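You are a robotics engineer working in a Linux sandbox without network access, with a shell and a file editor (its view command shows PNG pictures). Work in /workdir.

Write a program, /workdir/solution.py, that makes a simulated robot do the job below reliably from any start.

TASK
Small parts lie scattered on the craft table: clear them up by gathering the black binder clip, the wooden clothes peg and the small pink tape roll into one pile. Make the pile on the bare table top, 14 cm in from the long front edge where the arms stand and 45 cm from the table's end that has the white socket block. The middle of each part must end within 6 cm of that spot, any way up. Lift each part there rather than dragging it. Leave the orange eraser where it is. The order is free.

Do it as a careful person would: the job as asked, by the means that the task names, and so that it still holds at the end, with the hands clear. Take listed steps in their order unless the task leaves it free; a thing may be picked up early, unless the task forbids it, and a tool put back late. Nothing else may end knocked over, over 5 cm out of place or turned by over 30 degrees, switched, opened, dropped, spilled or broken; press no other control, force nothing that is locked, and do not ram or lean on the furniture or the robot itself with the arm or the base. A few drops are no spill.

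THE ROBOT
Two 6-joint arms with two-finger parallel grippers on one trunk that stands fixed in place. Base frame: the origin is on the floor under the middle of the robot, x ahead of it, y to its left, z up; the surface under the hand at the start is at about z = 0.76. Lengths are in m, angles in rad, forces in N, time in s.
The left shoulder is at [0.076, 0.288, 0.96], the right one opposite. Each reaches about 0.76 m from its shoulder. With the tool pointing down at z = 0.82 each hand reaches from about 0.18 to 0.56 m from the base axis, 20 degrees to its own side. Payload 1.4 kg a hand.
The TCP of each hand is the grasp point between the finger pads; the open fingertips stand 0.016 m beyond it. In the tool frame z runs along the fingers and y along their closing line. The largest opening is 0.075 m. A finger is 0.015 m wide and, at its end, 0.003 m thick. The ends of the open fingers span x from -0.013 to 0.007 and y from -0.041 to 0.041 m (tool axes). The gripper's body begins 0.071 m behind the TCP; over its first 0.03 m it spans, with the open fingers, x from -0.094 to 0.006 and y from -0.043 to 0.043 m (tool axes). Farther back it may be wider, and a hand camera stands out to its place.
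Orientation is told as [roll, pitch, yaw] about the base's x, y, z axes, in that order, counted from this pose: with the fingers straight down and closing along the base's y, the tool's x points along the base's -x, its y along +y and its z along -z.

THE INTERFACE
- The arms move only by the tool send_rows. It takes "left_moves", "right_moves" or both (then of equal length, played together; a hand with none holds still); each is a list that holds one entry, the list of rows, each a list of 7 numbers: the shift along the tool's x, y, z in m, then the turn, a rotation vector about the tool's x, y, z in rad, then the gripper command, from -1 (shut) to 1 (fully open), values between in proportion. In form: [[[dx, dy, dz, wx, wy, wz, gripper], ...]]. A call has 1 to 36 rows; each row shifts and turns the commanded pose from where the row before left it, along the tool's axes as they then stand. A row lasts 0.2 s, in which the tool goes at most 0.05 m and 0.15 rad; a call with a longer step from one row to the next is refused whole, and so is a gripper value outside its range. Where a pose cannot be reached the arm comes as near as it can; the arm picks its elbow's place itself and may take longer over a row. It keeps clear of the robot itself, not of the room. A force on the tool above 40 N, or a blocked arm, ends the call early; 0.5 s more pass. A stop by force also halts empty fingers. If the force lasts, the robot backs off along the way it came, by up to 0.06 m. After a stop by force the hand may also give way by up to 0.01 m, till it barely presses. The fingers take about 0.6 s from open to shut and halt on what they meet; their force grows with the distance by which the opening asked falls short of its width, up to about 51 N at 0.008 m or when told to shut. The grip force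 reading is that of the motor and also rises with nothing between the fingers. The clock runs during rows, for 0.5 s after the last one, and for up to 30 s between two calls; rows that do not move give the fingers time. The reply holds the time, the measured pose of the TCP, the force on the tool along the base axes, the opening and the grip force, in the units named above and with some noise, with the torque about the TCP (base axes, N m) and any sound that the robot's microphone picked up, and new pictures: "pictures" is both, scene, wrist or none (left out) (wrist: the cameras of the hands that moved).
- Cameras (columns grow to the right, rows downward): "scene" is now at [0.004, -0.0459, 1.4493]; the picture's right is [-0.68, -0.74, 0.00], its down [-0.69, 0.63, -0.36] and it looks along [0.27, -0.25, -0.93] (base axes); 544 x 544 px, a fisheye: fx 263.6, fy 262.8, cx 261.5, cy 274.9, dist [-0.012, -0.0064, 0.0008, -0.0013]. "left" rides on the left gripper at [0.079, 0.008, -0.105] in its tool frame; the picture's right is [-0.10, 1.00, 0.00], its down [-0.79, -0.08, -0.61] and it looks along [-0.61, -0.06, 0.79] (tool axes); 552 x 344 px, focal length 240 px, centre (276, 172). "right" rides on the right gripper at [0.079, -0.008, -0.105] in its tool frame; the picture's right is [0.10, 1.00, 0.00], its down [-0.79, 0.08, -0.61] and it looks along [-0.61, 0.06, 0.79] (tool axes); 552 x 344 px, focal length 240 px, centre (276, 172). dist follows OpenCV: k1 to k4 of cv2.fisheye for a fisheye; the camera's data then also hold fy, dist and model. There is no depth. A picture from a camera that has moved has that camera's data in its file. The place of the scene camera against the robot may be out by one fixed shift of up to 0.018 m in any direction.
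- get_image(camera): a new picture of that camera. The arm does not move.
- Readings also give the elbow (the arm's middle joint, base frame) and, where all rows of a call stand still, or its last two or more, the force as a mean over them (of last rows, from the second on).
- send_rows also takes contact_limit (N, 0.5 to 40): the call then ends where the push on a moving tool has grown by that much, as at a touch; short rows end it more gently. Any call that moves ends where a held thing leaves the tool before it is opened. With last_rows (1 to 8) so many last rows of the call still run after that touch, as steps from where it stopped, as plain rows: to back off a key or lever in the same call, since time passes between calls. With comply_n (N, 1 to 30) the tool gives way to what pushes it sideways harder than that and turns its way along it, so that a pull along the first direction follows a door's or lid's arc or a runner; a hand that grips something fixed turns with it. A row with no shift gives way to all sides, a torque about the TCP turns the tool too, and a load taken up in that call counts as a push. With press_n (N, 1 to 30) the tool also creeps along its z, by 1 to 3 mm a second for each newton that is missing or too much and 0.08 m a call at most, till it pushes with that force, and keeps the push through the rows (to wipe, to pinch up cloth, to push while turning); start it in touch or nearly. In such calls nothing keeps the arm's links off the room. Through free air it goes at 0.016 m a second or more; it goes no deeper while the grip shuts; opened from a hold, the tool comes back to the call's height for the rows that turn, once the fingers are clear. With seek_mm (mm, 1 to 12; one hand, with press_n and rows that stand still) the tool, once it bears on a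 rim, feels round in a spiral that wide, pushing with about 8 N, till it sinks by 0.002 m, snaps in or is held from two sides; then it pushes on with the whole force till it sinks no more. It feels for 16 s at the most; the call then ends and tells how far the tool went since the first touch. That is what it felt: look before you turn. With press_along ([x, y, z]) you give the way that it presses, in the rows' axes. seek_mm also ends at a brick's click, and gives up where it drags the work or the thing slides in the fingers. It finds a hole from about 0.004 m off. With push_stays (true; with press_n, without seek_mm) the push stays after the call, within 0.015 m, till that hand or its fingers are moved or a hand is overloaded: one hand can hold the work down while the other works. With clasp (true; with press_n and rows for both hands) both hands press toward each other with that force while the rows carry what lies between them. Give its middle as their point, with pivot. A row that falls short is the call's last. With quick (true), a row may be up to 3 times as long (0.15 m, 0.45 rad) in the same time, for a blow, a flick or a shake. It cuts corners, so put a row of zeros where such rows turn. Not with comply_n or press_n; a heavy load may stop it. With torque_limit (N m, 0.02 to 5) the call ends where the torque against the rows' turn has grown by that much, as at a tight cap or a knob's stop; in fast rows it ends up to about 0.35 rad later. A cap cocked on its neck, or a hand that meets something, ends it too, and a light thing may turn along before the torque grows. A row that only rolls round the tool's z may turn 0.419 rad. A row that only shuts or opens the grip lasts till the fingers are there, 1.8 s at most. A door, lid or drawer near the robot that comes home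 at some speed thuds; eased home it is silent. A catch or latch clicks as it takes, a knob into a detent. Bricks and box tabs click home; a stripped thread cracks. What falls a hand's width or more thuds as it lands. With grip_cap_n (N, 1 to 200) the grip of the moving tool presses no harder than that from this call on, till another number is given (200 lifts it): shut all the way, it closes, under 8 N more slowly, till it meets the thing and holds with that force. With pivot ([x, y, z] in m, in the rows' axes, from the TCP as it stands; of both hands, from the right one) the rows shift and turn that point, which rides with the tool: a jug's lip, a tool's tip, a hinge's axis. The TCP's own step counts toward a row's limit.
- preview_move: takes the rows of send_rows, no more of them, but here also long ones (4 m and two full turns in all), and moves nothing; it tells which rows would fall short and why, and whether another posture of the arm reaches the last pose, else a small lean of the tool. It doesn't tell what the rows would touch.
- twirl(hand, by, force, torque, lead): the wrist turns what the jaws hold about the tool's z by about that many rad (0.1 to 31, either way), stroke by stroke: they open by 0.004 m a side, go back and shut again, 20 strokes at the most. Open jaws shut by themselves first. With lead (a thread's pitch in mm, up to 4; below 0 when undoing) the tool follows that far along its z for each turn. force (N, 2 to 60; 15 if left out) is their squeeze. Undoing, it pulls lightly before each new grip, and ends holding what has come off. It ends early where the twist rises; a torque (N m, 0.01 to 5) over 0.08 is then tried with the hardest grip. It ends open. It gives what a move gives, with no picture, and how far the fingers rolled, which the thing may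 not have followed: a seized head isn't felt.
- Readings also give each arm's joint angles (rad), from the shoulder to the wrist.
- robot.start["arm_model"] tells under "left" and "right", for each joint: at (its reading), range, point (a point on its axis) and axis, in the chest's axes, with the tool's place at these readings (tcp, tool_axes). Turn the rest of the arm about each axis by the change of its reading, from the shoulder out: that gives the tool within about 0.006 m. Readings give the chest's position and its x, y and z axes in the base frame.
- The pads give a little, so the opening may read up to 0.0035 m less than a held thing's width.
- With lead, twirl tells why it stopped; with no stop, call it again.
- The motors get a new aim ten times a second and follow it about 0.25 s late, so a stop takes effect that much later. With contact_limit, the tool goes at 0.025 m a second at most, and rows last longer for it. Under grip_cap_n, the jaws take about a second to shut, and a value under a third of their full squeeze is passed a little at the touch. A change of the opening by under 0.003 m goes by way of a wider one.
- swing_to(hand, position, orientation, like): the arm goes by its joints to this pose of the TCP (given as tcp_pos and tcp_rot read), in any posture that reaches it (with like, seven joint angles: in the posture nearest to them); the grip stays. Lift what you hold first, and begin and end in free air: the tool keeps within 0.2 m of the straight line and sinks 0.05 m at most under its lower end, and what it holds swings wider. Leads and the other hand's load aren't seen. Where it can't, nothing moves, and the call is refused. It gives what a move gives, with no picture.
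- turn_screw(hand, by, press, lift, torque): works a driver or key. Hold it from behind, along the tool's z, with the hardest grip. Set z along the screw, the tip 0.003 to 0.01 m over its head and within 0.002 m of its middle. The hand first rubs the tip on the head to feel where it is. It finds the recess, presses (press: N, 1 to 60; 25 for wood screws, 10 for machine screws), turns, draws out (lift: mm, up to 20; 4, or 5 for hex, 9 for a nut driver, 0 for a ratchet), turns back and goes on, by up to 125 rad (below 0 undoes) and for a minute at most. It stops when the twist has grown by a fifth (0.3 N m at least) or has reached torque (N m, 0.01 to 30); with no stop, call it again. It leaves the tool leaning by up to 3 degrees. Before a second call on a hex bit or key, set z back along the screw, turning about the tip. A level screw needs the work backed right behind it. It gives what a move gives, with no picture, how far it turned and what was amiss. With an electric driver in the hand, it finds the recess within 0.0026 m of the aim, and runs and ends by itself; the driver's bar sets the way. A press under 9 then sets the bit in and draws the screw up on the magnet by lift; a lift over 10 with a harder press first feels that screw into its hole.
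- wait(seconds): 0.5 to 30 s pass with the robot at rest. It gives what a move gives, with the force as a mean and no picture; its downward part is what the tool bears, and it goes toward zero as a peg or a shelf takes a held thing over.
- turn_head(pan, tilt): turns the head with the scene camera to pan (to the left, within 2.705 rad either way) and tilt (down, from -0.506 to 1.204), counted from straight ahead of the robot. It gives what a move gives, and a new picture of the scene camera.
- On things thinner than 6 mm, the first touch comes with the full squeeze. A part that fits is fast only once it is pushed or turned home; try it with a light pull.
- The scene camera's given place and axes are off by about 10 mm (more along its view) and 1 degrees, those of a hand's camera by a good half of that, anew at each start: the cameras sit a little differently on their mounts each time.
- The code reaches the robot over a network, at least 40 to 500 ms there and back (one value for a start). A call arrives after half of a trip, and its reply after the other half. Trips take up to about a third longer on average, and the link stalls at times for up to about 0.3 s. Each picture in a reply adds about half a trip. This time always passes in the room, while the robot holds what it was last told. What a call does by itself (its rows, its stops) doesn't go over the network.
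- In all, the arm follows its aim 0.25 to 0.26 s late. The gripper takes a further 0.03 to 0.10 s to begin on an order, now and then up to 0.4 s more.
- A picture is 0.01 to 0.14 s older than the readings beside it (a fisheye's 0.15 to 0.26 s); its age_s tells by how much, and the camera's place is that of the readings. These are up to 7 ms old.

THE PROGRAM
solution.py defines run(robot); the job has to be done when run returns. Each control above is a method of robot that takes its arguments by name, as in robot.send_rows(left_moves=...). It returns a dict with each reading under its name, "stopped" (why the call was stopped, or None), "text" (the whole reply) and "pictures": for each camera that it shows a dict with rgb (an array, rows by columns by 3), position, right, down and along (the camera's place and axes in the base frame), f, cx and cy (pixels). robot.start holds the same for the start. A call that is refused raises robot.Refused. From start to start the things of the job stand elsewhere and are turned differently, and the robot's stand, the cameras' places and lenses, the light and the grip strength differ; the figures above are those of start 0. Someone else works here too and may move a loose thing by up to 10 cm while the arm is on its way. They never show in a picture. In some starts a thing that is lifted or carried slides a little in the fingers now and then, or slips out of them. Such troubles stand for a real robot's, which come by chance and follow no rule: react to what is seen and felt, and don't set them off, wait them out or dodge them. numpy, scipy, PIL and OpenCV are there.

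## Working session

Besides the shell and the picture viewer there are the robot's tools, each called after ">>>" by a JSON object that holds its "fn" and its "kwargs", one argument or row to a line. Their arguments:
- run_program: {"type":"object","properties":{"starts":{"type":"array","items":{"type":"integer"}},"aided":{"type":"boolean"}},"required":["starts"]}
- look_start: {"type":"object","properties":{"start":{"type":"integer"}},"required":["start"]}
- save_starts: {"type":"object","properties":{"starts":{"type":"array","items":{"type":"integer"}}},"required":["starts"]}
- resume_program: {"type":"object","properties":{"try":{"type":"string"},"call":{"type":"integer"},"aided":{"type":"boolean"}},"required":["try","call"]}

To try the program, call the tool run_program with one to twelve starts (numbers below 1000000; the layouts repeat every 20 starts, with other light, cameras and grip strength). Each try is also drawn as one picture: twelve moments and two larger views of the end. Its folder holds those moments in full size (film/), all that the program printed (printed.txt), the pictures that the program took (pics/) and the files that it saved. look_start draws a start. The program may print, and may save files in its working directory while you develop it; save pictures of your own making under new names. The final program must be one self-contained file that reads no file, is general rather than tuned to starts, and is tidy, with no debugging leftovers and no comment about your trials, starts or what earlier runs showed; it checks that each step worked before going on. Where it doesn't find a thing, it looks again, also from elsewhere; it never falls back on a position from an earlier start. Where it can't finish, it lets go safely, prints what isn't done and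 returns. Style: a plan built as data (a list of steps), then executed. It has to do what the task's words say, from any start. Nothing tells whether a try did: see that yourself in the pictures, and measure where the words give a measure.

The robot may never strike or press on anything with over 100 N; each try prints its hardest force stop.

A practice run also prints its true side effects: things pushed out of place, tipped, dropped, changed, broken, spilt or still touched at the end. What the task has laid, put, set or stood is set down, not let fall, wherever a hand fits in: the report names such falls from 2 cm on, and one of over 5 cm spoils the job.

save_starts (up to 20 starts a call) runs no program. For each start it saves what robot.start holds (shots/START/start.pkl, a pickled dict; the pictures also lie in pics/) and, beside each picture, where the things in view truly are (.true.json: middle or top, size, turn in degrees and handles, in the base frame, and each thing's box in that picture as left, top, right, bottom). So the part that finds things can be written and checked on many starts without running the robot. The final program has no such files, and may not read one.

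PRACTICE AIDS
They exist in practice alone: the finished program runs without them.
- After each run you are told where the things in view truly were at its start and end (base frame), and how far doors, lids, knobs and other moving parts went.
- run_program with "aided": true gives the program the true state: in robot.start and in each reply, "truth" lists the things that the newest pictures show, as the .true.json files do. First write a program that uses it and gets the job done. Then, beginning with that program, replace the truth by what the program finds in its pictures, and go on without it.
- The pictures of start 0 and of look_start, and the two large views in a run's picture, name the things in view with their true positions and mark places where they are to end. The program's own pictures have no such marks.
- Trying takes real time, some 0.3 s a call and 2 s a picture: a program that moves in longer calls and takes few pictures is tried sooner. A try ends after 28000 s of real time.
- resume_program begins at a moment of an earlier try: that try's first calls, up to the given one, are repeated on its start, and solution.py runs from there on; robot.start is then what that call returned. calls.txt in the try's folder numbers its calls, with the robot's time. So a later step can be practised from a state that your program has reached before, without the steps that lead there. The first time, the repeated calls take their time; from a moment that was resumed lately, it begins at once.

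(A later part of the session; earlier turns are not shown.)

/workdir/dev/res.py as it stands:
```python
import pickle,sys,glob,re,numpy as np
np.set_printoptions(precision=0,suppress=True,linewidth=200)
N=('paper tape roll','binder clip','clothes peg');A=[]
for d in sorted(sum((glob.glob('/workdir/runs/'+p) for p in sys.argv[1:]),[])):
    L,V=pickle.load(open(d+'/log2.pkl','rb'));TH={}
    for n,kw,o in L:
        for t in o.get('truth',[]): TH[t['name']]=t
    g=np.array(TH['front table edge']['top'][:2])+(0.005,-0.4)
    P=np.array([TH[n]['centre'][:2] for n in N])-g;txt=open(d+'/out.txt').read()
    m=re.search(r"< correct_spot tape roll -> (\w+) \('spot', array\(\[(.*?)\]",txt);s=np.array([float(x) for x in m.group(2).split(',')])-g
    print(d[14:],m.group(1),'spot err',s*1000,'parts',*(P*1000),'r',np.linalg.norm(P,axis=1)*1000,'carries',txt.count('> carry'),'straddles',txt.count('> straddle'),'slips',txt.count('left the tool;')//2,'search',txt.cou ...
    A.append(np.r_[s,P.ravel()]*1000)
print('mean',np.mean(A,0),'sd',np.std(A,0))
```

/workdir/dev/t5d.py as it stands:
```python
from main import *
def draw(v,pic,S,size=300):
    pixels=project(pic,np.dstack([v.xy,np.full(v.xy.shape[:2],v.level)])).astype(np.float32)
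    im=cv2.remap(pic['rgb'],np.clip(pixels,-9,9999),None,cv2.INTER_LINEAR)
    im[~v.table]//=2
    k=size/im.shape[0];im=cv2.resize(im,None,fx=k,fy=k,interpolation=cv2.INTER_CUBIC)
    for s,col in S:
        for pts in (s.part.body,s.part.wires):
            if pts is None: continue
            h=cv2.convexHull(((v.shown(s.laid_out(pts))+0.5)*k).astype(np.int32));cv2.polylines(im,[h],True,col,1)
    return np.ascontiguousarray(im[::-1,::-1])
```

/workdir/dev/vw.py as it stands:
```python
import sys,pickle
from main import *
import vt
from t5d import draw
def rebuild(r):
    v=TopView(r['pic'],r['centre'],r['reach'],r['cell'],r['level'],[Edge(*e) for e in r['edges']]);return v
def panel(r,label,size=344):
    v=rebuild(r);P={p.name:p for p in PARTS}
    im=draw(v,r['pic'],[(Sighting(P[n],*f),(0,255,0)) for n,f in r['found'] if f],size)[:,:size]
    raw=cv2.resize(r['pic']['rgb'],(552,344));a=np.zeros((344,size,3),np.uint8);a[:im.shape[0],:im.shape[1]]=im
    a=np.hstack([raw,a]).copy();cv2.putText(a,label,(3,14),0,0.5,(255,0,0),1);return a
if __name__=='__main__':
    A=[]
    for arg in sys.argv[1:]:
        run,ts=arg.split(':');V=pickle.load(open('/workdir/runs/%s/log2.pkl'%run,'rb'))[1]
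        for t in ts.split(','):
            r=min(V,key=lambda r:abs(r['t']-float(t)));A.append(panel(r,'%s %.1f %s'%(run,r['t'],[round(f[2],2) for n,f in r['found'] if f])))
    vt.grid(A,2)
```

>>> {"fn": "run_program", "kwargs": {
  "starts": [42,43,44,45,46,47,48,49,50,51,52,39],
  "aided": true
}}

```text
start 42: the program ran to its end; ended at 274 s after 137 calls; force stops 0; side effects: none; picture: runs/010_start42/film.png
truly, at the start (base frame, m): paper tape roll middle [0.514, -0.042, 0.767], turned -4.0 degrees; front table edge top [0.465, 0.45, 0.76], turned -90.0 degrees; binder clip middle [0.466, -0.133, 0.768], turned -74.0 degrees; clothes peg middle [0.341, 0.256, 0.764], turned -102.0 degrees; eraser middle [0.545, 0.19, 0.765], turned -90.0 degrees; brush cap middle [0.65, 0.143, 0.768], turned 10.0 degrees; mixing saucer middle [0.675, 0.01, 0.768], turned -90.0 degrees
truly, at the end (base frame, m): paper tape roll middle [0.496, 0.045, 0.767], turned -3.0 degrees; front table edge top [0.465, 0.45, 0.76], turned -90.0 degrees; binder clip middle [0.438, 0.043, 0.768], turned -93.0 degrees; clothes peg middle [0.472, 0.091, 0.764], turned 178.0 degrees; eraser middle [0.545, 0.19, 0.765], turned -90.0 degrees
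truly, parts that move: small spray bottle trigger turns from 0 (shut) to 20 (open) degrees: -0 at the start, -0 to -0 on the way, -0 at the end
done: calibrate the hand cameras
done: find the table
done: measure the spot for the pile
done: begin the pile with the tape roll
done: check the spot from the head
done: have the tape roll in the pile
done: have the binder clip in the pile
done: have the clothes peg in the pile
done: check the pile from close by
done: confirm the pile from the head
done: take the hands clear
cpu 28 robot time 274.3 calls 137 views 41 goal [0.47 0.05]

start 43: the program ran to its end; ended at 220 s after 115 calls; force stops 0; side effects: none; picture: runs/010_start43/film.png
truly, at the start (base frame, m): paper tape roll middle [0.487, -0.117, 0.767], turned 10.0 degrees; front table edge top [0.465, 0.4, 0.76], turned -90.0 degrees; binder clip middle [0.392, -0.18, 0.768], turned 54.0 degrees; clothes peg middle [0.35, 0.063, 0.764], turned -117.0 degrees; eraser middle [0.545, 0.14, 0.765], turned -90.0 degrees; brush cap middle [0.65, 0.093, 0.768], turned 10.0 degrees; mixing saucer middle [0.675, -0.04, 0.768], turned -90.0 degrees; sponge middle [0.66, -0.17, 0.776]; paint rag middle [0.665, -0.335, 0.762], its own corners [[0.595, -0.273, 0.76], [0.594, -0.28, 0.762], [0.598, -0.279, 0.764], [0.602, -0.275, 0.765]], 27% lying open
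truly, at the end (base frame, m): paper tape roll middle [0.504, -0.007, 0.767], turned -10.0 degrees; front table edge top [0.465, 0.4, 0.76], turned -90.0 degrees; binder clip middle [0.441, 0.001, 0.768], turned 91.0 degrees; clothes peg middle [0.476, 0.042, 0.764], turned 14.0 degrees; eraser middle [0.545, 0.14, 0.765], turned -90.0 degrees
truly, parts that move: small spray bottle trigger turns from 0 (shut) to 20 (open) degrees: -0 at the start, -0 to -0 on the way, -0 at the end
done: calibrate the hand cameras
done: find the table
done: measure the spot for the pile
done: begin the pile with the tape roll
done: check the spot from the head
done: have the tape roll in the pile
done: have the binder clip in the pile
done: have the clothes peg in the pile
done: check the pile from close by
done: confirm the pile from the head
done: take the hands clear
cpu 19 robot time 220.1 calls 115 views 35 goal [0.47 0.  ]

start 44: the program ran to its end; ended at 271 s after 128 calls; force stops 0; side effects: none; picture: runs/010_start44/film.png
truly, at the start (base frame, m): paper tape roll middle [0.553, -0.205, 0.767], turned 164.0 degrees; front table edge top [0.465, 0.35, 0.76], turned -90.0 degrees; binder clip middle [0.46, -0.28, 0.768], turned 23.0 degrees; clothes peg middle [0.456, 0.149, 0.764], turned -137.0 degrees; sponge middle [0.66, -0.22, 0.776]; eraser middle [0.545, 0.09, 0.765], turned -90.0 degrees; paint rag middle [0.665, -0.385, 0.762], its own corners [[0.595, -0.323, 0.76], [0.594, -0.33, 0.762], [0.598, -0.329, 0.764], [0.602, -0.325, 0.765]], 27% lying open; mixing saucer middle [0.675, -0.09, 0.768], turned -90.0 degrees; brush cap middle [0.65, 0.043, 0.768], turned 10.0 degrees
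truly, at the end (base frame, m): paper tape roll middle [0.499, -0.059, 0.767], turned 109.0 degrees; front table edge top [0.465, 0.35, 0.76], turned -90.0 degrees; binder clip middle [0.443, -0.062, 0.768], turned 90.0 degrees; clothes peg middle [0.482, -0.012, 0.764], turned -180.0 degrees; paint rag middle [0.665, -0.385, 0.762], its own corners [[0.595, -0.323, 0.76], [0.594, -0.33, 0.762], [0.598, -0.329, 0.764], [0.602, -0.325, 0.765]], 27% lying open
truly, parts that move: small spray bottle trigger turns from 0 (shut) to 20 (open) degrees: -0 at the start, -0 to -0 on the way, -0 at the end; heat tool switch slides from 0 (shut) to 12 (open) mm: 0 at the start, 0 to 0 on the way, 0 at the end
done: calibrate the hand cameras
done: find the table
done: measure the spot for the pile
done: begin the pile with the tape roll
done: check the spot from the head
done: have the tape roll in the pile
done: have the binder clip in the pile
done: have the clothes peg in the pile
done: check the pile from close by
done: confirm the pile from the head
done: take the hands clear
cpu 24 robot time 270.4 calls 128 views 36 goal [ 0.47 -0.05]

start 45: the program ran to its end; ended at 252 s after 124 calls; force stops 0; side effects: none; picture: runs/010_start45/film.png
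truly, at the start (base frame, m): paper tape roll middle [0.545, -0.154, 0.767], turned -41.0 degrees; front table edge top [0.465, 0.4, 0.76], turned -90.0 degrees; binder clip middle [0.441, -0.251, 0.768], turned -86.0 degrees; clothes peg middle [0.4, 0.197, 0.764], turned -14.0 degrees; eraser middle [0.545, 0.14, 0.765], turned -90.0 degrees; sponge middle [0.66, -0.17, 0.776]; brush cap middle [0.65, 0.093, 0.768], turned 10.0 degrees
truly, at the end (base frame, m): paper tape roll middle [0.503, -0.021, 0.767], turned -53.0 degrees; front table edge top [0.465, 0.4, 0.76], turned -90.0 degrees; binder clip middle [0.445, -0.015, 0.768], turned -88.0 degrees; clothes peg middle [0.467, 0.033, 0.764], turned -1.0 degrees; eraser middle [0.545, 0.14, 0.765], turned -90.0 degrees
truly, parts that move: small spray bottle trigger turns from 0 (shut) to 20 (open) degrees: -0 at the start, -0 to -0 on the way, -0 at the end
done: calibrate the hand cameras
done: find the table
done: measure the spot for the pile
done: begin the pile with the tape roll
done: check the spot from the head
done: have the tape roll in the pile
done: have the binder clip in the pile
done: have the clothes peg in the pile
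done: check the pile from close by
done: confirm the pile from the head
done: take the hands clear
cpu 23 robot time 251.4 calls 124 views 39 goal [0.47 0.  ]

start 46: the program ran to its end; ended at 294 s after 143 calls; force stops 0; side effects: none; picture: runs/010_start46/film.png
truly, at the start (base frame, m): paper tape roll middle [0.435, -0.119, 0.767], turned -19.0 degrees; front table edge top [0.465, 0.45, 0.76], turned -90.0 degrees; binder clip middle [0.383, -0.238, 0.768], turned -122.0 degrees; clothes peg middle [0.356, 0.128, 0.764], turned 37.0 degrees; eraser middle [0.545, 0.19, 0.765], turned -90.0 degrees; brush cap middle [0.65, 0.143, 0.768], turned 10.0 degrees; mixing saucer middle [0.675, 0.01, 0.768], turned -90.0 degrees; sponge middle [0.66, -0.12, 0.776]; water brush middle [0.712, 0.372, 0.769], turned -89.0 degrees
truly, at the end (base frame, m): paper tape roll middle [0.501, 0.042, 0.767], turned -12.0 degrees; front table edge top [0.465, 0.45, 0.76], turned -90.0 degrees; binder clip middle [0.44, 0.041, 0.768], turned -94.0 degrees; clothes peg middle [0.468, 0.095, 0.764], turned 3.0 degrees; eraser middle [0.545, 0.19, 0.765], turned -90.0 degrees
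truly, parts that move: small spray bottle trigger turns from 0 (shut) to 20 (open) degrees: -0 at the start, -0 to -0 on the way, -0 at the end
done: calibrate the hand cameras
done: find the table
done: measure the spot for the pile
done: begin the pile with the tape roll
done: check the spot from the head
done: have the tape roll in the pile
done: have the binder clip in the pile
done: have the clothes peg in the pile
done: check the pile from close by
done: confirm the pile from the head
done: take the hands clear
cpu 26 robot time 293.6 calls 143 views 39 goal [0.47 0.05]

start 47: the program ran to its end; ended at 290 s after 156 calls; force stops 0; side effects: none; picture: runs/010_start47/film.png
truly, at the start (base frame, m): paper tape roll middle [0.563, -0.111, 0.767], turned -8.0 degrees; front table edge top [0.515, 0.45, 0.76], turned -90.0 degrees; binder clip middle [0.472, -0.181, 0.768], turned -122.0 degrees; clothes peg middle [0.499, 0.211, 0.764], turned -17.0 degrees; eraser middle [0.595, 0.19, 0.765], turned -90.0 degrees; brush cap middle [0.7, 0.143, 0.768], turned 10.0 degrees; mixing saucer middle [0.725, 0.01, 0.768], turned -90.0 degrees
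truly, at the end (base frame, m): paper tape roll middle [0.547, 0.032, 0.767], turned -28.0 degrees; front table edge top [0.515, 0.45, 0.76], turned -90.0 degrees; binder clip middle [0.492, 0.043, 0.768], turned -90.0 degrees; clothes peg middle [0.52, 0.089, 0.764], turned 2.0 degrees
truly, parts that move: small spray bottle trigger turns from 0 (shut) to 20 (open) degrees: -0 at the start, -0 to -0 on the way, -0 at the end
done: calibrate the hand cameras
done: find the table
done: measure the spot for the pile
done: begin the pile with the tape roll
done: check the spot from the head
done: have the tape roll in the pile
done: have the binder clip in the pile
done: have the clothes peg in the pile
done: check the pile from close by
done: confirm the pile from the head
done: take the hands clear
cpu 35 robot time 289.8 calls 156 views 44 goal [0.52 0.05]

start 48: the program ran to its end; ended at 3311 s after 2405 calls; force stops 0; side effects: none; picture: runs/010_start48/film.png
truly, at the start (base frame, m): paper tape roll middle [0.465, -0.1, 0.767], turned -102.0 degrees; front table edge top [0.465, 0.4, 0.76], turned -90.0 degrees; binder clip middle [0.393, -0.287, 0.768], turned 97.0 degrees; clothes peg middle [0.374, 0.144, 0.764], turned 167.0 degrees; eraser middle [0.545, 0.14, 0.765], turned -90.0 degrees; brush cap middle [0.65, 0.093, 0.768], turned 10.0 degrees
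truly, at the end (base frame, m): paper tape roll middle [0.497, 0.0, 0.767], turned -125.0 degrees; front table edge top [0.465, 0.4, 0.76], turned -90.0 degrees; binder clip middle [0.436, -0.013, 0.768], turned 91.0 degrees; clothes peg middle [0.374, 0.144, 0.764], turned 167.0 degrees
truly, parts that move: small spray bottle trigger turns from 0 (shut) to 20 (open) degrees: -0 at the start, -0 to -0 on the way, -0 at the end
done: calibrate the hand cameras
done: find the table
done: measure the spot for the pile
done: begin the pile with the tape roll
done: check the spot from the head
done: have the tape roll in the pile
done: have the binder clip in the pile
NOT done: have the clothes peg in the pile
NOT done: check the pile from close by
NOT done: confirm the pile from the head
done: take the hands clear
cpu 262 robot time 3311.3 calls 2405 views 698 goal [0.47 0.  ]

start 49: the program ran to its end; ended at 231 s after 123 calls; force stops 0; side effects: none; picture: runs/010_start49/film.png
truly, at the start (base frame, m): paper tape roll middle [0.509, -0.157, 0.767], turned 29.0 degrees; front table edge top [0.465, 0.35, 0.76], turned -90.0 degrees; binder clip middle [0.467, -0.32, 0.768], turned -110.0 degrees; clothes peg middle [0.434, 0.052, 0.764], turned -87.0 degrees; eraser middle [0.545, 0.09, 0.765], turned -90.0 degrees; sponge middle [0.66, -0.22, 0.776]; brush cap middle [0.65, 0.043, 0.768], turned 10.0 degrees; paint rag middle [0.665, -0.385, 0.762], its own corners [[0.595, -0.323, 0.76], [0.594, -0.33, 0.762], [0.598, -0.329, 0.764], [0.602, -0.325, 0.765]], 27% lying open; mixing saucer middle [0.675, -0.09, 0.768], turned -90.0 degrees
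truly, at the end (base frame, m): paper tape roll middle [0.501, -0.057, 0.767], turned -6.0 degrees; front table edge top [0.465, 0.35, 0.76], turned -90.0 degrees; binder clip middle [0.437, -0.054, 0.768], turned -89.0 degrees; clothes peg middle [0.46, -0.008, 0.764], turned 2.0 degrees; paint rag middle [0.665, -0.385, 0.762], its own corners [[0.595, -0.323, 0.76], [0.594, -0.33, 0.762], [0.598, -0.329, 0.764], [0.602, -0.325, 0.765]], 27% lying open
truly, parts that move: small spray bottle trigger turns from 0 (shut) to 20 (open) degrees: -0 at the start, -0 to -0 on the way, -0 at the end
done: calibrate the hand cameras
done: find the table
done: measure the spot for the pile
done: begin the pile with the tape roll
done: check the spot from the head
done: have the tape roll in the pile
done: have the binder clip in the pile
done: have the clothes peg in the pile
done: check the pile from close by
done: confirm the pile from the head
done: take the hands clear
cpu 25 robot time 230.8 calls 123 views 37 goal [ 0.47 -0.05]

start 50: the program ran to its end; ended at 293 s after 139 calls; force stops 0; side effects: none; picture: runs/010_start50/film.png
truly, at the start (base frame, m): paper tape roll middle [0.517, -0.164, 0.767], turned 104.0 degrees; front table edge top [0.465, 0.4, 0.76], turned -90.0 degrees; binder clip middle [0.387, -0.241, 0.768], turned -15.0 degrees; clothes peg middle [0.493, 0.165, 0.764], turned -90.0 degrees; eraser middle [0.545, 0.14, 0.765], turned -90.0 degrees; sponge middle [0.66, -0.17, 0.776]; brush cap middle [0.65, 0.093, 0.768], turned 10.0 degrees
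truly, at the end (base frame, m): paper tape roll middle [0.506, -0.007, 0.767], turned 54.0 degrees; front table edge top [0.465, 0.4, 0.76], turned -90.0 degrees; binder clip middle [0.454, -0.008, 0.768], turned -89.0 degrees; clothes peg middle [0.475, 0.038, 0.764], turned 0.0 degrees; eraser middle [0.545, 0.14, 0.765], turned -90.0 degrees
truly, parts that move: small spray bottle trigger turns from 0 (shut) to 20 (open) degrees: -0 at the start, -0 to -0 on the way, -0 at the end; heat tool switch slides from 0 (shut) to 12 (open) mm: 0 at the start, 0 to 0 on the way, 0 at the end
done: calibrate the hand cameras
done: find the table
done: measure the spot for the pile
done: begin the pile with the tape roll
done: check the spot from the head
done: have the tape roll in the pile
done: have the binder clip in the pile
done: have the clothes peg in the pile
done: check the pile from close by
done: confirm the pile from the head
done: take the hands clear
cpu 27 robot time 292.9 calls 139 views 41 goal [0.47 0.  ]

start 51: the program ran to its end; ended at 253 s after 139 calls; force stops 0; side effects: none; picture: runs/010_start51/film.png
truly, at the start (base frame, m): paper tape roll middle [0.523, -0.055, 0.767], turned 36.0 degrees; front table edge top [0.415, 0.4, 0.76], turned -90.0 degrees; binder clip middle [0.426, -0.19, 0.768], turned 31.0 degrees; clothes peg middle [0.408, 0.271, 0.764], turned -109.0 degrees; eraser middle [0.495, 0.14, 0.765], turned -90.0 degrees; brush cap middle [0.6, 0.093, 0.768], turned 10.0 degrees; water brush middle [0.662, 0.323, 0.769], turned -89.0 degrees; mixing saucer middle [0.625, -0.04, 0.768], turned -90.0 degrees; scrap paper middle [0.741, 0.158, 0.763], its own corners [[0.64, 0.238, 0.763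], [0.627, 0.098, 0.763], [0.843, 0.079, 0.763], [0.855, 0.218, 0.763]], 100% lying open; sponge middle [0.61, -0.17, 0.776]
truly, at the end (base frame, m): paper tape roll middle [0.451, -0.016, 0.767], turned -26.0 degrees; front table edge top [0.415, 0.4, 0.76], turned -90.0 degrees; binder clip middle [0.391, -0.02, 0.768], turned 90.0 degrees; clothes peg middle [0.414, 0.027, 0.764], turned -178.0 degrees; paint rag middle [0.615, -0.335, 0.762], its own corners [[0.545, -0.273, 0.76], [0.544, -0.28, 0.762], [0.548, -0.279, 0.764], [0.552, -0.275, 0.765]], 27% lying open; eraser middle [0.495, 0.14, 0.765], turned -90.0 degrees
truly, parts that move: small spray bottle trigger turns from 0 (shut) to 20 (open) degrees: -0 at the start, -0 to -0 on the way, -0 at the end; heat tool switch slides from 0 (shut) to 12 (open) mm: 0 at the start, 0 to 0 on the way, 0 at the end
done: calibrate the hand cameras
done: find the table
done: measure the spot for the pile
done: begin the pile with the tape roll
done: check the spot from the head
done: have the tape roll in the pile
done: have the binder clip in the pile
done: have the clothes peg in the pile
done: check the pile from close by
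done: confirm the pile from the head
done: take the hands clear
cpu 27 robot time 252.6 calls 139 views 40 goal [0.42 0.  ]

start 52: the program ran to its end; ended at 218 s after 116 calls; force stops 0; side effects: none; picture: runs/010_start52/film.png
truly, at the start (base frame, m): paper tape roll middle [0.511, -0.093, 0.767], turned 115.0 degrees; front table edge top [0.465, 0.4, 0.76], turned -90.0 degrees; binder clip middle [0.381, -0.127, 0.768], turned 119.0 degrees; clothes peg middle [0.481, 0.122, 0.764], turned -78.0 degrees; eraser middle [0.545, 0.14, 0.765], turned -90.0 degrees; brush cap middle [0.65, 0.093, 0.768], turned 10.0 degrees; sponge middle [0.66, -0.17, 0.776]; mixing saucer middle [0.675, -0.04, 0.768], turned -90.0 degrees
truly, at the end (base frame, m): paper tape roll middle [0.504, -0.01, 0.767], turned 91.0 degrees; front table edge top [0.465, 0.4, 0.76], turned -90.0 degrees; binder clip middle [0.439, -0.012, 0.768], turned 91.0 degrees; clothes peg middle [0.475, 0.032, 0.764], turned -3.0 degrees; eraser middle [0.545, 0.14, 0.765], turned -90.0 degrees
truly, parts that move: small spray bottle trigger turns from 0 (shut) to 20 (open) degrees: -0 at the start, -0 to -0 on the way, -0 at the end
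done: calibrate the hand cameras
done: find the table
done: measure the spot for the pile
done: begin the pile with the tape roll
done: check the spot from the head
done: have the tape roll in the pile
done: have the binder clip in the pile
done: have the clothes peg in the pile
done: check the pile from close by
done: confirm the pile from the head
done: take the hands clear
cpu 24 robot time 218.1 calls 116 views 35 goal [0.47 0.  ]

start 39: the program ran to its end; ended at 230 s after 118 calls; force stops 0; side effects: none; picture: runs/010_start39/film.png
truly, at the start (base frame, m): paper tape roll middle [0.507, -0.122, 0.767], turned -29.0 degrees; front table edge top [0.415, 0.4, 0.76], turned -90.0 degrees; binder clip middle [0.409, -0.298, 0.768], turned 170.0 degrees; clothes peg middle [0.286, 0.091, 0.764], turned 87.0 degrees; eraser middle [0.495, 0.14, 0.765], turned -90.0 degrees; brush cap middle [0.6, 0.093, 0.768], turned 10.0 degrees; sponge middle [0.61, -0.17, 0.776]; mixing saucer middle [0.625, -0.04, 0.768], turned -90.0 degrees; paint rag middle [0.615, -0.335, 0.762], its own corners [[0.545, -0.273, 0.76], [0.544, -0.28, 0.762], [0.548, -0.279, 0.764], [0.552, -0.275, 0.765]], 27% lying open; water brush middle [0.662, 0.322, 0.769], turned -89.0 degrees
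truly, at the end (base frame, m): paper tape roll middle [0.453, -0.011, 0.767], turned -52.0 degrees; front table edge top [0.415, 0.4, 0.76], turned -90.0 degrees; binder clip middle [0.387, -0.016, 0.768], turned 88.0 degrees; clothes peg middle [0.417, 0.033, 0.764], turned -178.0 degrees; paint rag middle [0.615, -0.335, 0.762], its own corners [[0.545, -0.273, 0.76], [0.544, -0.28, 0.762], [0.548, -0.279, 0.764], [0.552, -0.275, 0.765]], 27% lying open; eraser middle [0.495, 0.14, 0.765], turned -90.0 degrees
truly, parts that move: small spray bottle trigger turns from 0 (shut) to 20 (open) degrees: -0 at the start, -0 to -0 on the way, -0 at the end
done: calibrate the hand cameras
done: find the table
done: measure the spot for the pile
done: begin the pile with the tape roll
done: check the spot from the head
done: have the tape roll in the pile
done: have the binder clip in the pile
done: have the clothes peg in the pile
done: check the pile from close by
done: confirm the pile from the head
done: take the hands clear
cpu 23 robot time 230.4 calls 118 views 36 goal [0.42 0.  ]
```

```bash
cd /workdir; python dev/res.py '010_*'; sed -n '/> gather clothes peg/,$p' runs/010_start48/out.txt | grep -v -E "find_edge" | head -90 | cut -c1-200; grep "find clothes peg" runs/010_start48/out.txt | awk '{print $5}' | sort | uniq -c
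```

```text
010_start39 True spot err [-7. -3.] parts [ 33. -11.] [-33. -16.] [-3. 33.] r [35. 37. 33.] carries 3 straddles 3 slips 0 search 1 checks 4 t 230.4
010_start42 True spot err [-2. -1.] parts [26. -5.] [-32.  -7.] [ 2. 41.] r [26. 33. 41.] carries 4 straddles 4 slips 0 search 1 checks 4 t 274.3
010_start43 True spot err [-0. 12.] parts [34. -7.] [-29.   1.] [ 6. 42.] r [35. 29. 42.] carries 3 straddles 3 slips 0 search 1 checks 4 t 220.1
010_start44 True spot err [-0.  9.] parts [29. -9.] [-27. -12.] [12. 38.] r [30. 30. 40.] carries 4 straddles 4 slips 0 search 1 checks 4 t 270.4
010_start45 True spot err [-1.  5.] parts [ 33. -21.] [-25. -15.] [-3. 33.] r [39. 29. 33.] carries 3 straddles 4 slips 0 search 1 checks 4 t 251.4
010_start46 True spot err [-0. 11.] parts [31. -8.] [-30.  -9.] [-2. 45.] r [32. 31. 45.] carries 4 straddles 4 slips 0 search 1 checks 4 t 293.6
010_start47 True spot err [ 0. -4.] parts [ 27. -18.] [-28.  -7.] [ 0. 39.] r [32. 29. 39.] carries 4 straddles 4 slips 0 search 1 checks 4 t 289.8
010_start48 True spot err [ 1. -3.] parts [27.  0.] [-34. -13.] [-96. 144.] r [ 27.  36. 173.] carries 2 straddles 92 slips 0 search 2 checks 4 t 3311.3
010_start49 True spot err [-0.  6.] parts [31. -7.] [-33.  -4.] [-10.  42.] r [32. 33. 43.] carries 3 straddles 3 slips 0 search 1 checks 4 t 230.8
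010_start50 True spot err [ 2. 12.] parts [36. -7.] [-16.  -8.] [ 5. 38.] r [37. 18. 38.] carries 4 straddles 4 slips 0 search 1 checks 4 t 292.9
010_start51 True spot err [ 1. 15.] parts [ 31. -16.] [-29. -20.] [-6. 27.] r [35. 35. 28.] carries 4 straddles 4 slips 0 search 1 checks 4 t 252.6
010_start52 True spot err [1. 4.] parts [ 34. -10.] [-31. -12.] [ 5. 32.] r [35. 33. 32.] carries 3 straddles 3 slips 0 search 1 checks 4 t 218.1
mean [ -0.   5.  31. -10. -29. -10.  -8.  46.] sd [ 2.  6.  3.  6.  5.  5. 27. 30.]
 136.4 > gather clothes peg
 136.4 > line_up clothes peg
 136.4 > search clothes peg
 140.8     hover [ 0.27 -0.42] 0.2 -> True ('right', array([ 0.27 , -0.421,  0.957]), array([-0.,  0., -0.]))
 143.7     hover [0.336 0.108] 0.17 -> True ('left', array([0.334, 0.109, 0.933]), array([-1.,  0., -0.]))
 144.7     view 21
 144.7     find clothes peg <clothes peg [0.369 0.141] 165 s0.51> true <clothes peg [0.374 0.144] 167 s0.00> err [-5. -3.]
 144.7 < search clothes peg -> True 
 147.0     hover [0.37  0.141] 0.07 -0.2617993877991491 [ 0.    -0.175] 0.041999999999999996 -> True ('left', array([0.373, 0.14 , 0.834]), array([ -0., -10., -15.]))
 148.0     view 22
 148.0     find clothes peg <clothes peg [0.374 0.144] 165 s0.50> true <clothes peg [0.374 0.144] 167 s0.00> err [-0. -0.]
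 148.0 < line_up clothes peg -> <left [0.375 0.143 0.76 ] [  0. -10. -15.] o0.042> 
 148.0 > straddle clothes peg <left [0.375 0.143 0.76 ] [  0. -10. -15.] o0.042>
 151.0     view 23
 151.0     find clothes peg <clothes peg [0.374 0.144] 165 s0.52> true <clothes peg [0.374 0.144] 167 s0.00> err [0. 0.]
 156.1     touch_down -> True ('left', array([0.376, 0.145, 0.76 ]), 'aim', array([0.375, 0.146]), 0.042)
 157.1     view 24
 157.1     find clothes peg <clothes peg [0.34  0.154] 165 s0.41> true <clothes peg [0.374 0.144] 167 s0.00> err [-34.  10.]
 157.1 < straddle clothes peg <left [0.375 0.143 0.76 ] [  0. -10. -15.] o0.042> -> None 
 159.0 > line_up clothes peg
 160.6     hover [0.341 0.153] 0.07 -0.2617993877991502 [ 0.    -0.175] 0.041999999999999996 -> True ('left', array([0.341, 0.155, 0.827]), array([ -0., -10., -15.]))
 161.6     view 25
 161.6     find clothes peg <clothes peg [0.37  0.143] 165 s0.54> true <clothes peg [0.374 0.144] 167 s0.00> err [-4. -1.]
 163.4     hover [0.371 0.142] 0.07 -0.2617993877991491 [ 0.    -0.175] 0.041999999999999996 -> True ('left', array([0.37 , 0.142, 0.83 ]), array([ -0., -10., -15.]))
 164.4     view 26
 164.4     find clothes peg <clothes peg [0.374 0.144] 165 s0.50> true <clothes peg [0.374 0.144] 167 s0.00> err [-0. -0.]
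 164.4 < line_up clothes peg -> <left [0.375 0.143 0.76 ] [  0. -10. -15.] o0.042> 
 164.4 > straddle clothes peg <left [0.375 0.143 0.76 ] [  0. -10. -15.] o0.042>
 167.5     view 27
 167.5     find clothes peg <clothes peg [0.374 0.144] 165 s0.52> true <clothes peg [0.374 0.144] 167 s0.00> err [0. 0.]
 172.6     touch_down -> True ('left', array([0.375, 0.144, 0.76 ]), 'aim', array([0.375, 0.146]), 0.042)
 173.6     view 28
 173.6     find clothes peg <clothes peg [0.339 0.155] 163 s0.43> true <clothes peg [0.374 0.144] 167 s0.00> err [-35.  11.]
 178.1     view 29
 178.1     find clothes peg <clothes peg [0.36  0.146] 165 s0.53> true <clothes peg [0.374 0.144] 167 s0.00> err [-14.   2.]
 180.8     view 30
 180.8     find clothes peg <clothes peg [0.371 0.143] 165 s0.52> true <clothes peg [0.374 0.144] 167 s0.00> err [-3. -1.]
 187.2     touch_down -> True ('left', array([0.375, 0.139, 0.76 ]), 'aim', array([0.374, 0.141]), 0.042)
 188.2     view 31
 188.2     find clothes peg <clothes peg [0.339 0.153] 165 s0.43> true <clothes peg [0.374 0.144] 167 s0.00> err [-35.   9.]
 192.7     view 32
 192.7     find clothes peg <clothes peg [0.37  0.143] 165 s0.52> true <clothes peg [0.374 0.144] 167 s0.00> err [-4. -1.]
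 194.6 < straddle clothes peg <left [0.375 0.143 0.76 ] [  0. -10. -15.] o0.042> -> None 
 195.8 > line_up clothes peg
 197.2     hover [0.371 0.142] 0.07 -0.2617993877991487 [ 0.    -0.175] 0.041999999999999996 -> True ('left', array([0.367, 0.143, 0.826]), array([ -0.,  -9., -15.]))
 198.2     view 33
 198.2     find clothes peg <clothes peg [0.373 0.144] 165 s0.49> true <clothes peg [0.374 0.144] 167 s0.00> err [-1. -0.]
 198.2 < line_up clothes peg -> <left [0.374 0.144 0.76 ] [  0. -10. -15.] o0.042> 
 198.2 > straddle clothes peg <left [0.374 0.144 0.76 ] [  0. -10. -15.] o0.042>
 201.3     view 34
 201.3     find clothes peg <clothes peg [0.374 0.144] 165 s0.52> true <clothes peg [0.374 0.144] 167 s0.00> err [0. 0.]
 207.5     touch_down -> True ('left', array([0.376, 0.145, 0.76 ]), 'aim', array([0.375, 0.146]), 0.042)
 208.5     view 35
 208.5     find clothes peg <clothes peg [0.339 0.155] 163 s0.42> true <clothes peg [0.374 0.144] 167 s0.00> err [-35.  11.]
 213.0     view 36
 213.0     find clothes peg <clothes peg [0.358 0.146] 165 s0.53> true <clothes peg [0.374 0.144] 167 s0.00> err [-16.   2.]
 215.7     view 37
 215.7     find clothes peg <clothes peg [0.359 0.146] 165 s0.52> true <clothes peg [0.374 0.144] 167 s0.00> err [-15.   2.]
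 220.8     touch_down -> True ('left', array([0.364, 0.143, 0.76 ]), 'aim', array([0.363, 0.144]), 0.0421)
 221.8     view 38
 221.8     find clothes peg <clothes peg [0.337 0.152] 167 s0.39> true <clothes peg [0.374 0.144] 167 s0.00> err [-37.   8.]
 226.1     view 39
 226.1     find clothes peg <clothes peg [0.356 0.146] 165 s0.50> true <clothes peg [0.374 0.144] 167 s0.00> err [-18.   2.]
 227.8 < straddle clothes peg <left [0.374 0.144 0.76 ] [  0. -10. -15.] o0.042> -> None 
 229.0 > line_up clothes peg
 230.5     hover [0.357 0.146] 0.07 -0.2617993877991486 [ 0.    -0.175] 0.041999999999999996 -> True ('left', array([0.353, 0.147, 0.826]), array([  0.,  -9., -15.]))
 231.5     view 40
 231.5     find clothes peg <clothes peg [0.371 0.144] 167 s0.51> true <clothes peg [0.374 0.144] 167 s0.00> err [-3. -0.]
 233.1     hover [0.373 0.144] 0.07 -0.22689280275926282 [ 0.    -0.175] 0.041999999999999996 -> True ('left', array([0.372, 0.142, 0.833]), array([ -0., -10., -14.]))
 234.2     view 41
 234.2     find clothes peg <clothes peg [0.374 0.144] 167 s0.50> true <clothes peg [0.374 0.144] 167 s0.00> err [-0.  0.]
 234.2 < line_up clothes peg -> <left [0.375 0.144 0.76 ] [  0. -10. -13.] o0.042> 
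 234.2 > straddle clothes peg <left [0.375 0.144 0.76 ] [  0. -10. -13.] o0.042>
 237.2     view 42
 237.2     find clothes peg <clothes peg [0.375 0.144] 165 s0.52> true <clothes peg [0.374 0.144] 167 s0.00> err [1. 0.]
 243.3     touch_down -> True ('left', array([0.376, 0.145, 0.76 ]), 'aim', array([0.375, 0.146]), 0.042)
 244.3     view 43
 244.3     find clothes peg <clothes peg [0.339 0.154] 163 s0.43> true <clothes peg [0.374 0.144] 167 s0.00> err [-35.  10.]
 248.8     view 44
 248.8     find clothes peg <clothes peg [0.358 0.147] 165 s0.52> true <clothes peg [0.374 0.144] 167 s0.00> err [-16.   3.]
 251.8     view 45
 251.8     find clothes peg <clothes peg [0.362 0.145] 165 s0.52> true <clothes peg [0.374 0.144] 167 s0.00> err [-12.   1.]
 257.9     touch_down -> True ('left', array([0.367, 0.142, 0.76 ]), 'aim', array([0.366, 0.142]), 0.042)
 258.9     view 46
 258.9     find clothes peg <clothes peg [0.338 0.154] 161 s0.39> true <clothes peg [0.374 0.144] 167 s0.00> err [-36.  10.]
 263.2     view 47
 263.2     find clothes peg <clothes peg [0.36  0.145] 165 s0.52> true <clothes peg [0.374 0.144] 167 s0.00> err [-14.   1.]
 264.9 < straddle clothes peg <left [0.375 0.144 0.76 ] [  0. -10. -13.] o0.042> -> None 
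 266.1 > line_up clothes peg
 267.5     hover [0.361 0.145] 0.07 -0.26179938779914996 [ 0.    -0.175] 0.041999999999999996 -> True ('left', array([0.357, 0.147, 0.826]), array([  0.,  -9., -15.]))
    663 <clothes
     14 None
```

```bash
cd /workdir/dev; python vw.py 010_start48:148,151,157.1,178.1,221.8,226.1; sed -n '/> confirm_pile/,/< confirm_pile/p' ../runs/010_start52/out.txt | grep -E "find [tbc]|confirm|check" | cut -c1-160
```

```text
 177.9 > confirm_pile
 184.0     find tape roll <tape roll [ 0.519 -0.016] 0 s0.37> true <tape roll [ 0.504 -0.01 ] 91 s0.00> err [15. -6.]
 184.0     find binder clip <binder clip [ 0.471 -0.016] 4 s0.52> true <binder clip [ 0.455 -0.012] 181 s0.00> err [16. -4.]
 184.0     find clothes peg None true <clothes peg [0.475 0.032] -3 s0.00> err None
 184.0 > check_pile
 189.4     find tape roll <tape roll [ 0.5  -0.01] 0 s0.71> true <tape roll [ 0.504 -0.01 ] 91 s0.00> err [-4. -0.]
 189.4     find binder clip <binder clip [ 0.456 -0.011] 182 s0.78> true <binder clip [ 0.455 -0.012] 181 s0.00> err [1. 0.]
 189.4     find clothes peg <clothes peg [0.471 0.029] -2 s0.62> true <clothes peg [0.475 0.032] -3 s0.00> err [-4. -3.]
 189.4 < check_pile -> True 
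 195.9     find tape roll <tape roll [ 0.515 -0.022] 0 s0.37> true <tape roll [ 0.504 -0.01 ] 91 s0.00> err [ 11. -12.]
 195.9     find binder clip <binder clip [ 0.467 -0.02 ] -2 s0.50> true <binder clip [ 0.455 -0.012] 181 s0.00> err [12. -8.]
 195.9     find clothes peg None true <clothes peg [0.475 0.032] -3 s0.00> err None
 195.9 > check_pile
 201.4     find tape roll <tape roll [ 0.5   -0.011] 0 s0.72> true <tape roll [ 0.504 -0.01 ] 91 s0.00> err [-4. -1.]
 201.4     find binder clip <binder clip [ 0.456 -0.012] 182 s0.81> true <binder clip [ 0.455 -0.012] 181 s0.00> err [ 1. -0.]
 201.4     find clothes peg <clothes peg [0.47  0.028] -2 s0.61> true <clothes peg [0.475 0.032] -3 s0.00> err [-5. -4.]
 201.4 < check_pile -> True 
 207.9     find tape roll <tape roll [ 0.519 -0.012] 0 s0.36> true <tape roll [ 0.504 -0.01 ] 91 s0.00> err [15. -2.]
 207.9     find binder clip <binder clip [ 0.471 -0.014] -4 s0.52> true <binder clip [ 0.455 -0.012] 181 s0.00> err [16. -2.]
 207.9     find clothes peg None true <clothes peg [0.475 0.032] -3 s0.00> err None
 207.9 > check_pile
 213.3     find tape roll <tape roll [ 0.5  -0.01] 0 s0.71> true <tape roll [ 0.504 -0.01 ] 91 s0.00> err [-4. -0.]
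 213.3     find binder clip <binder clip [ 0.456 -0.01 ] 184 s0.80> true <binder clip [ 0.455 -0.012] 181 s0.00> err [1. 1.]
 213.3     find clothes peg <clothes peg [0.471 0.029] -2 s0.61> true <clothes peg [0.475 0.032] -3 s0.00> err [-4. -3.]
 213.3 < check_pile -> True 
 213.3 < confirm_pile -> True 
```

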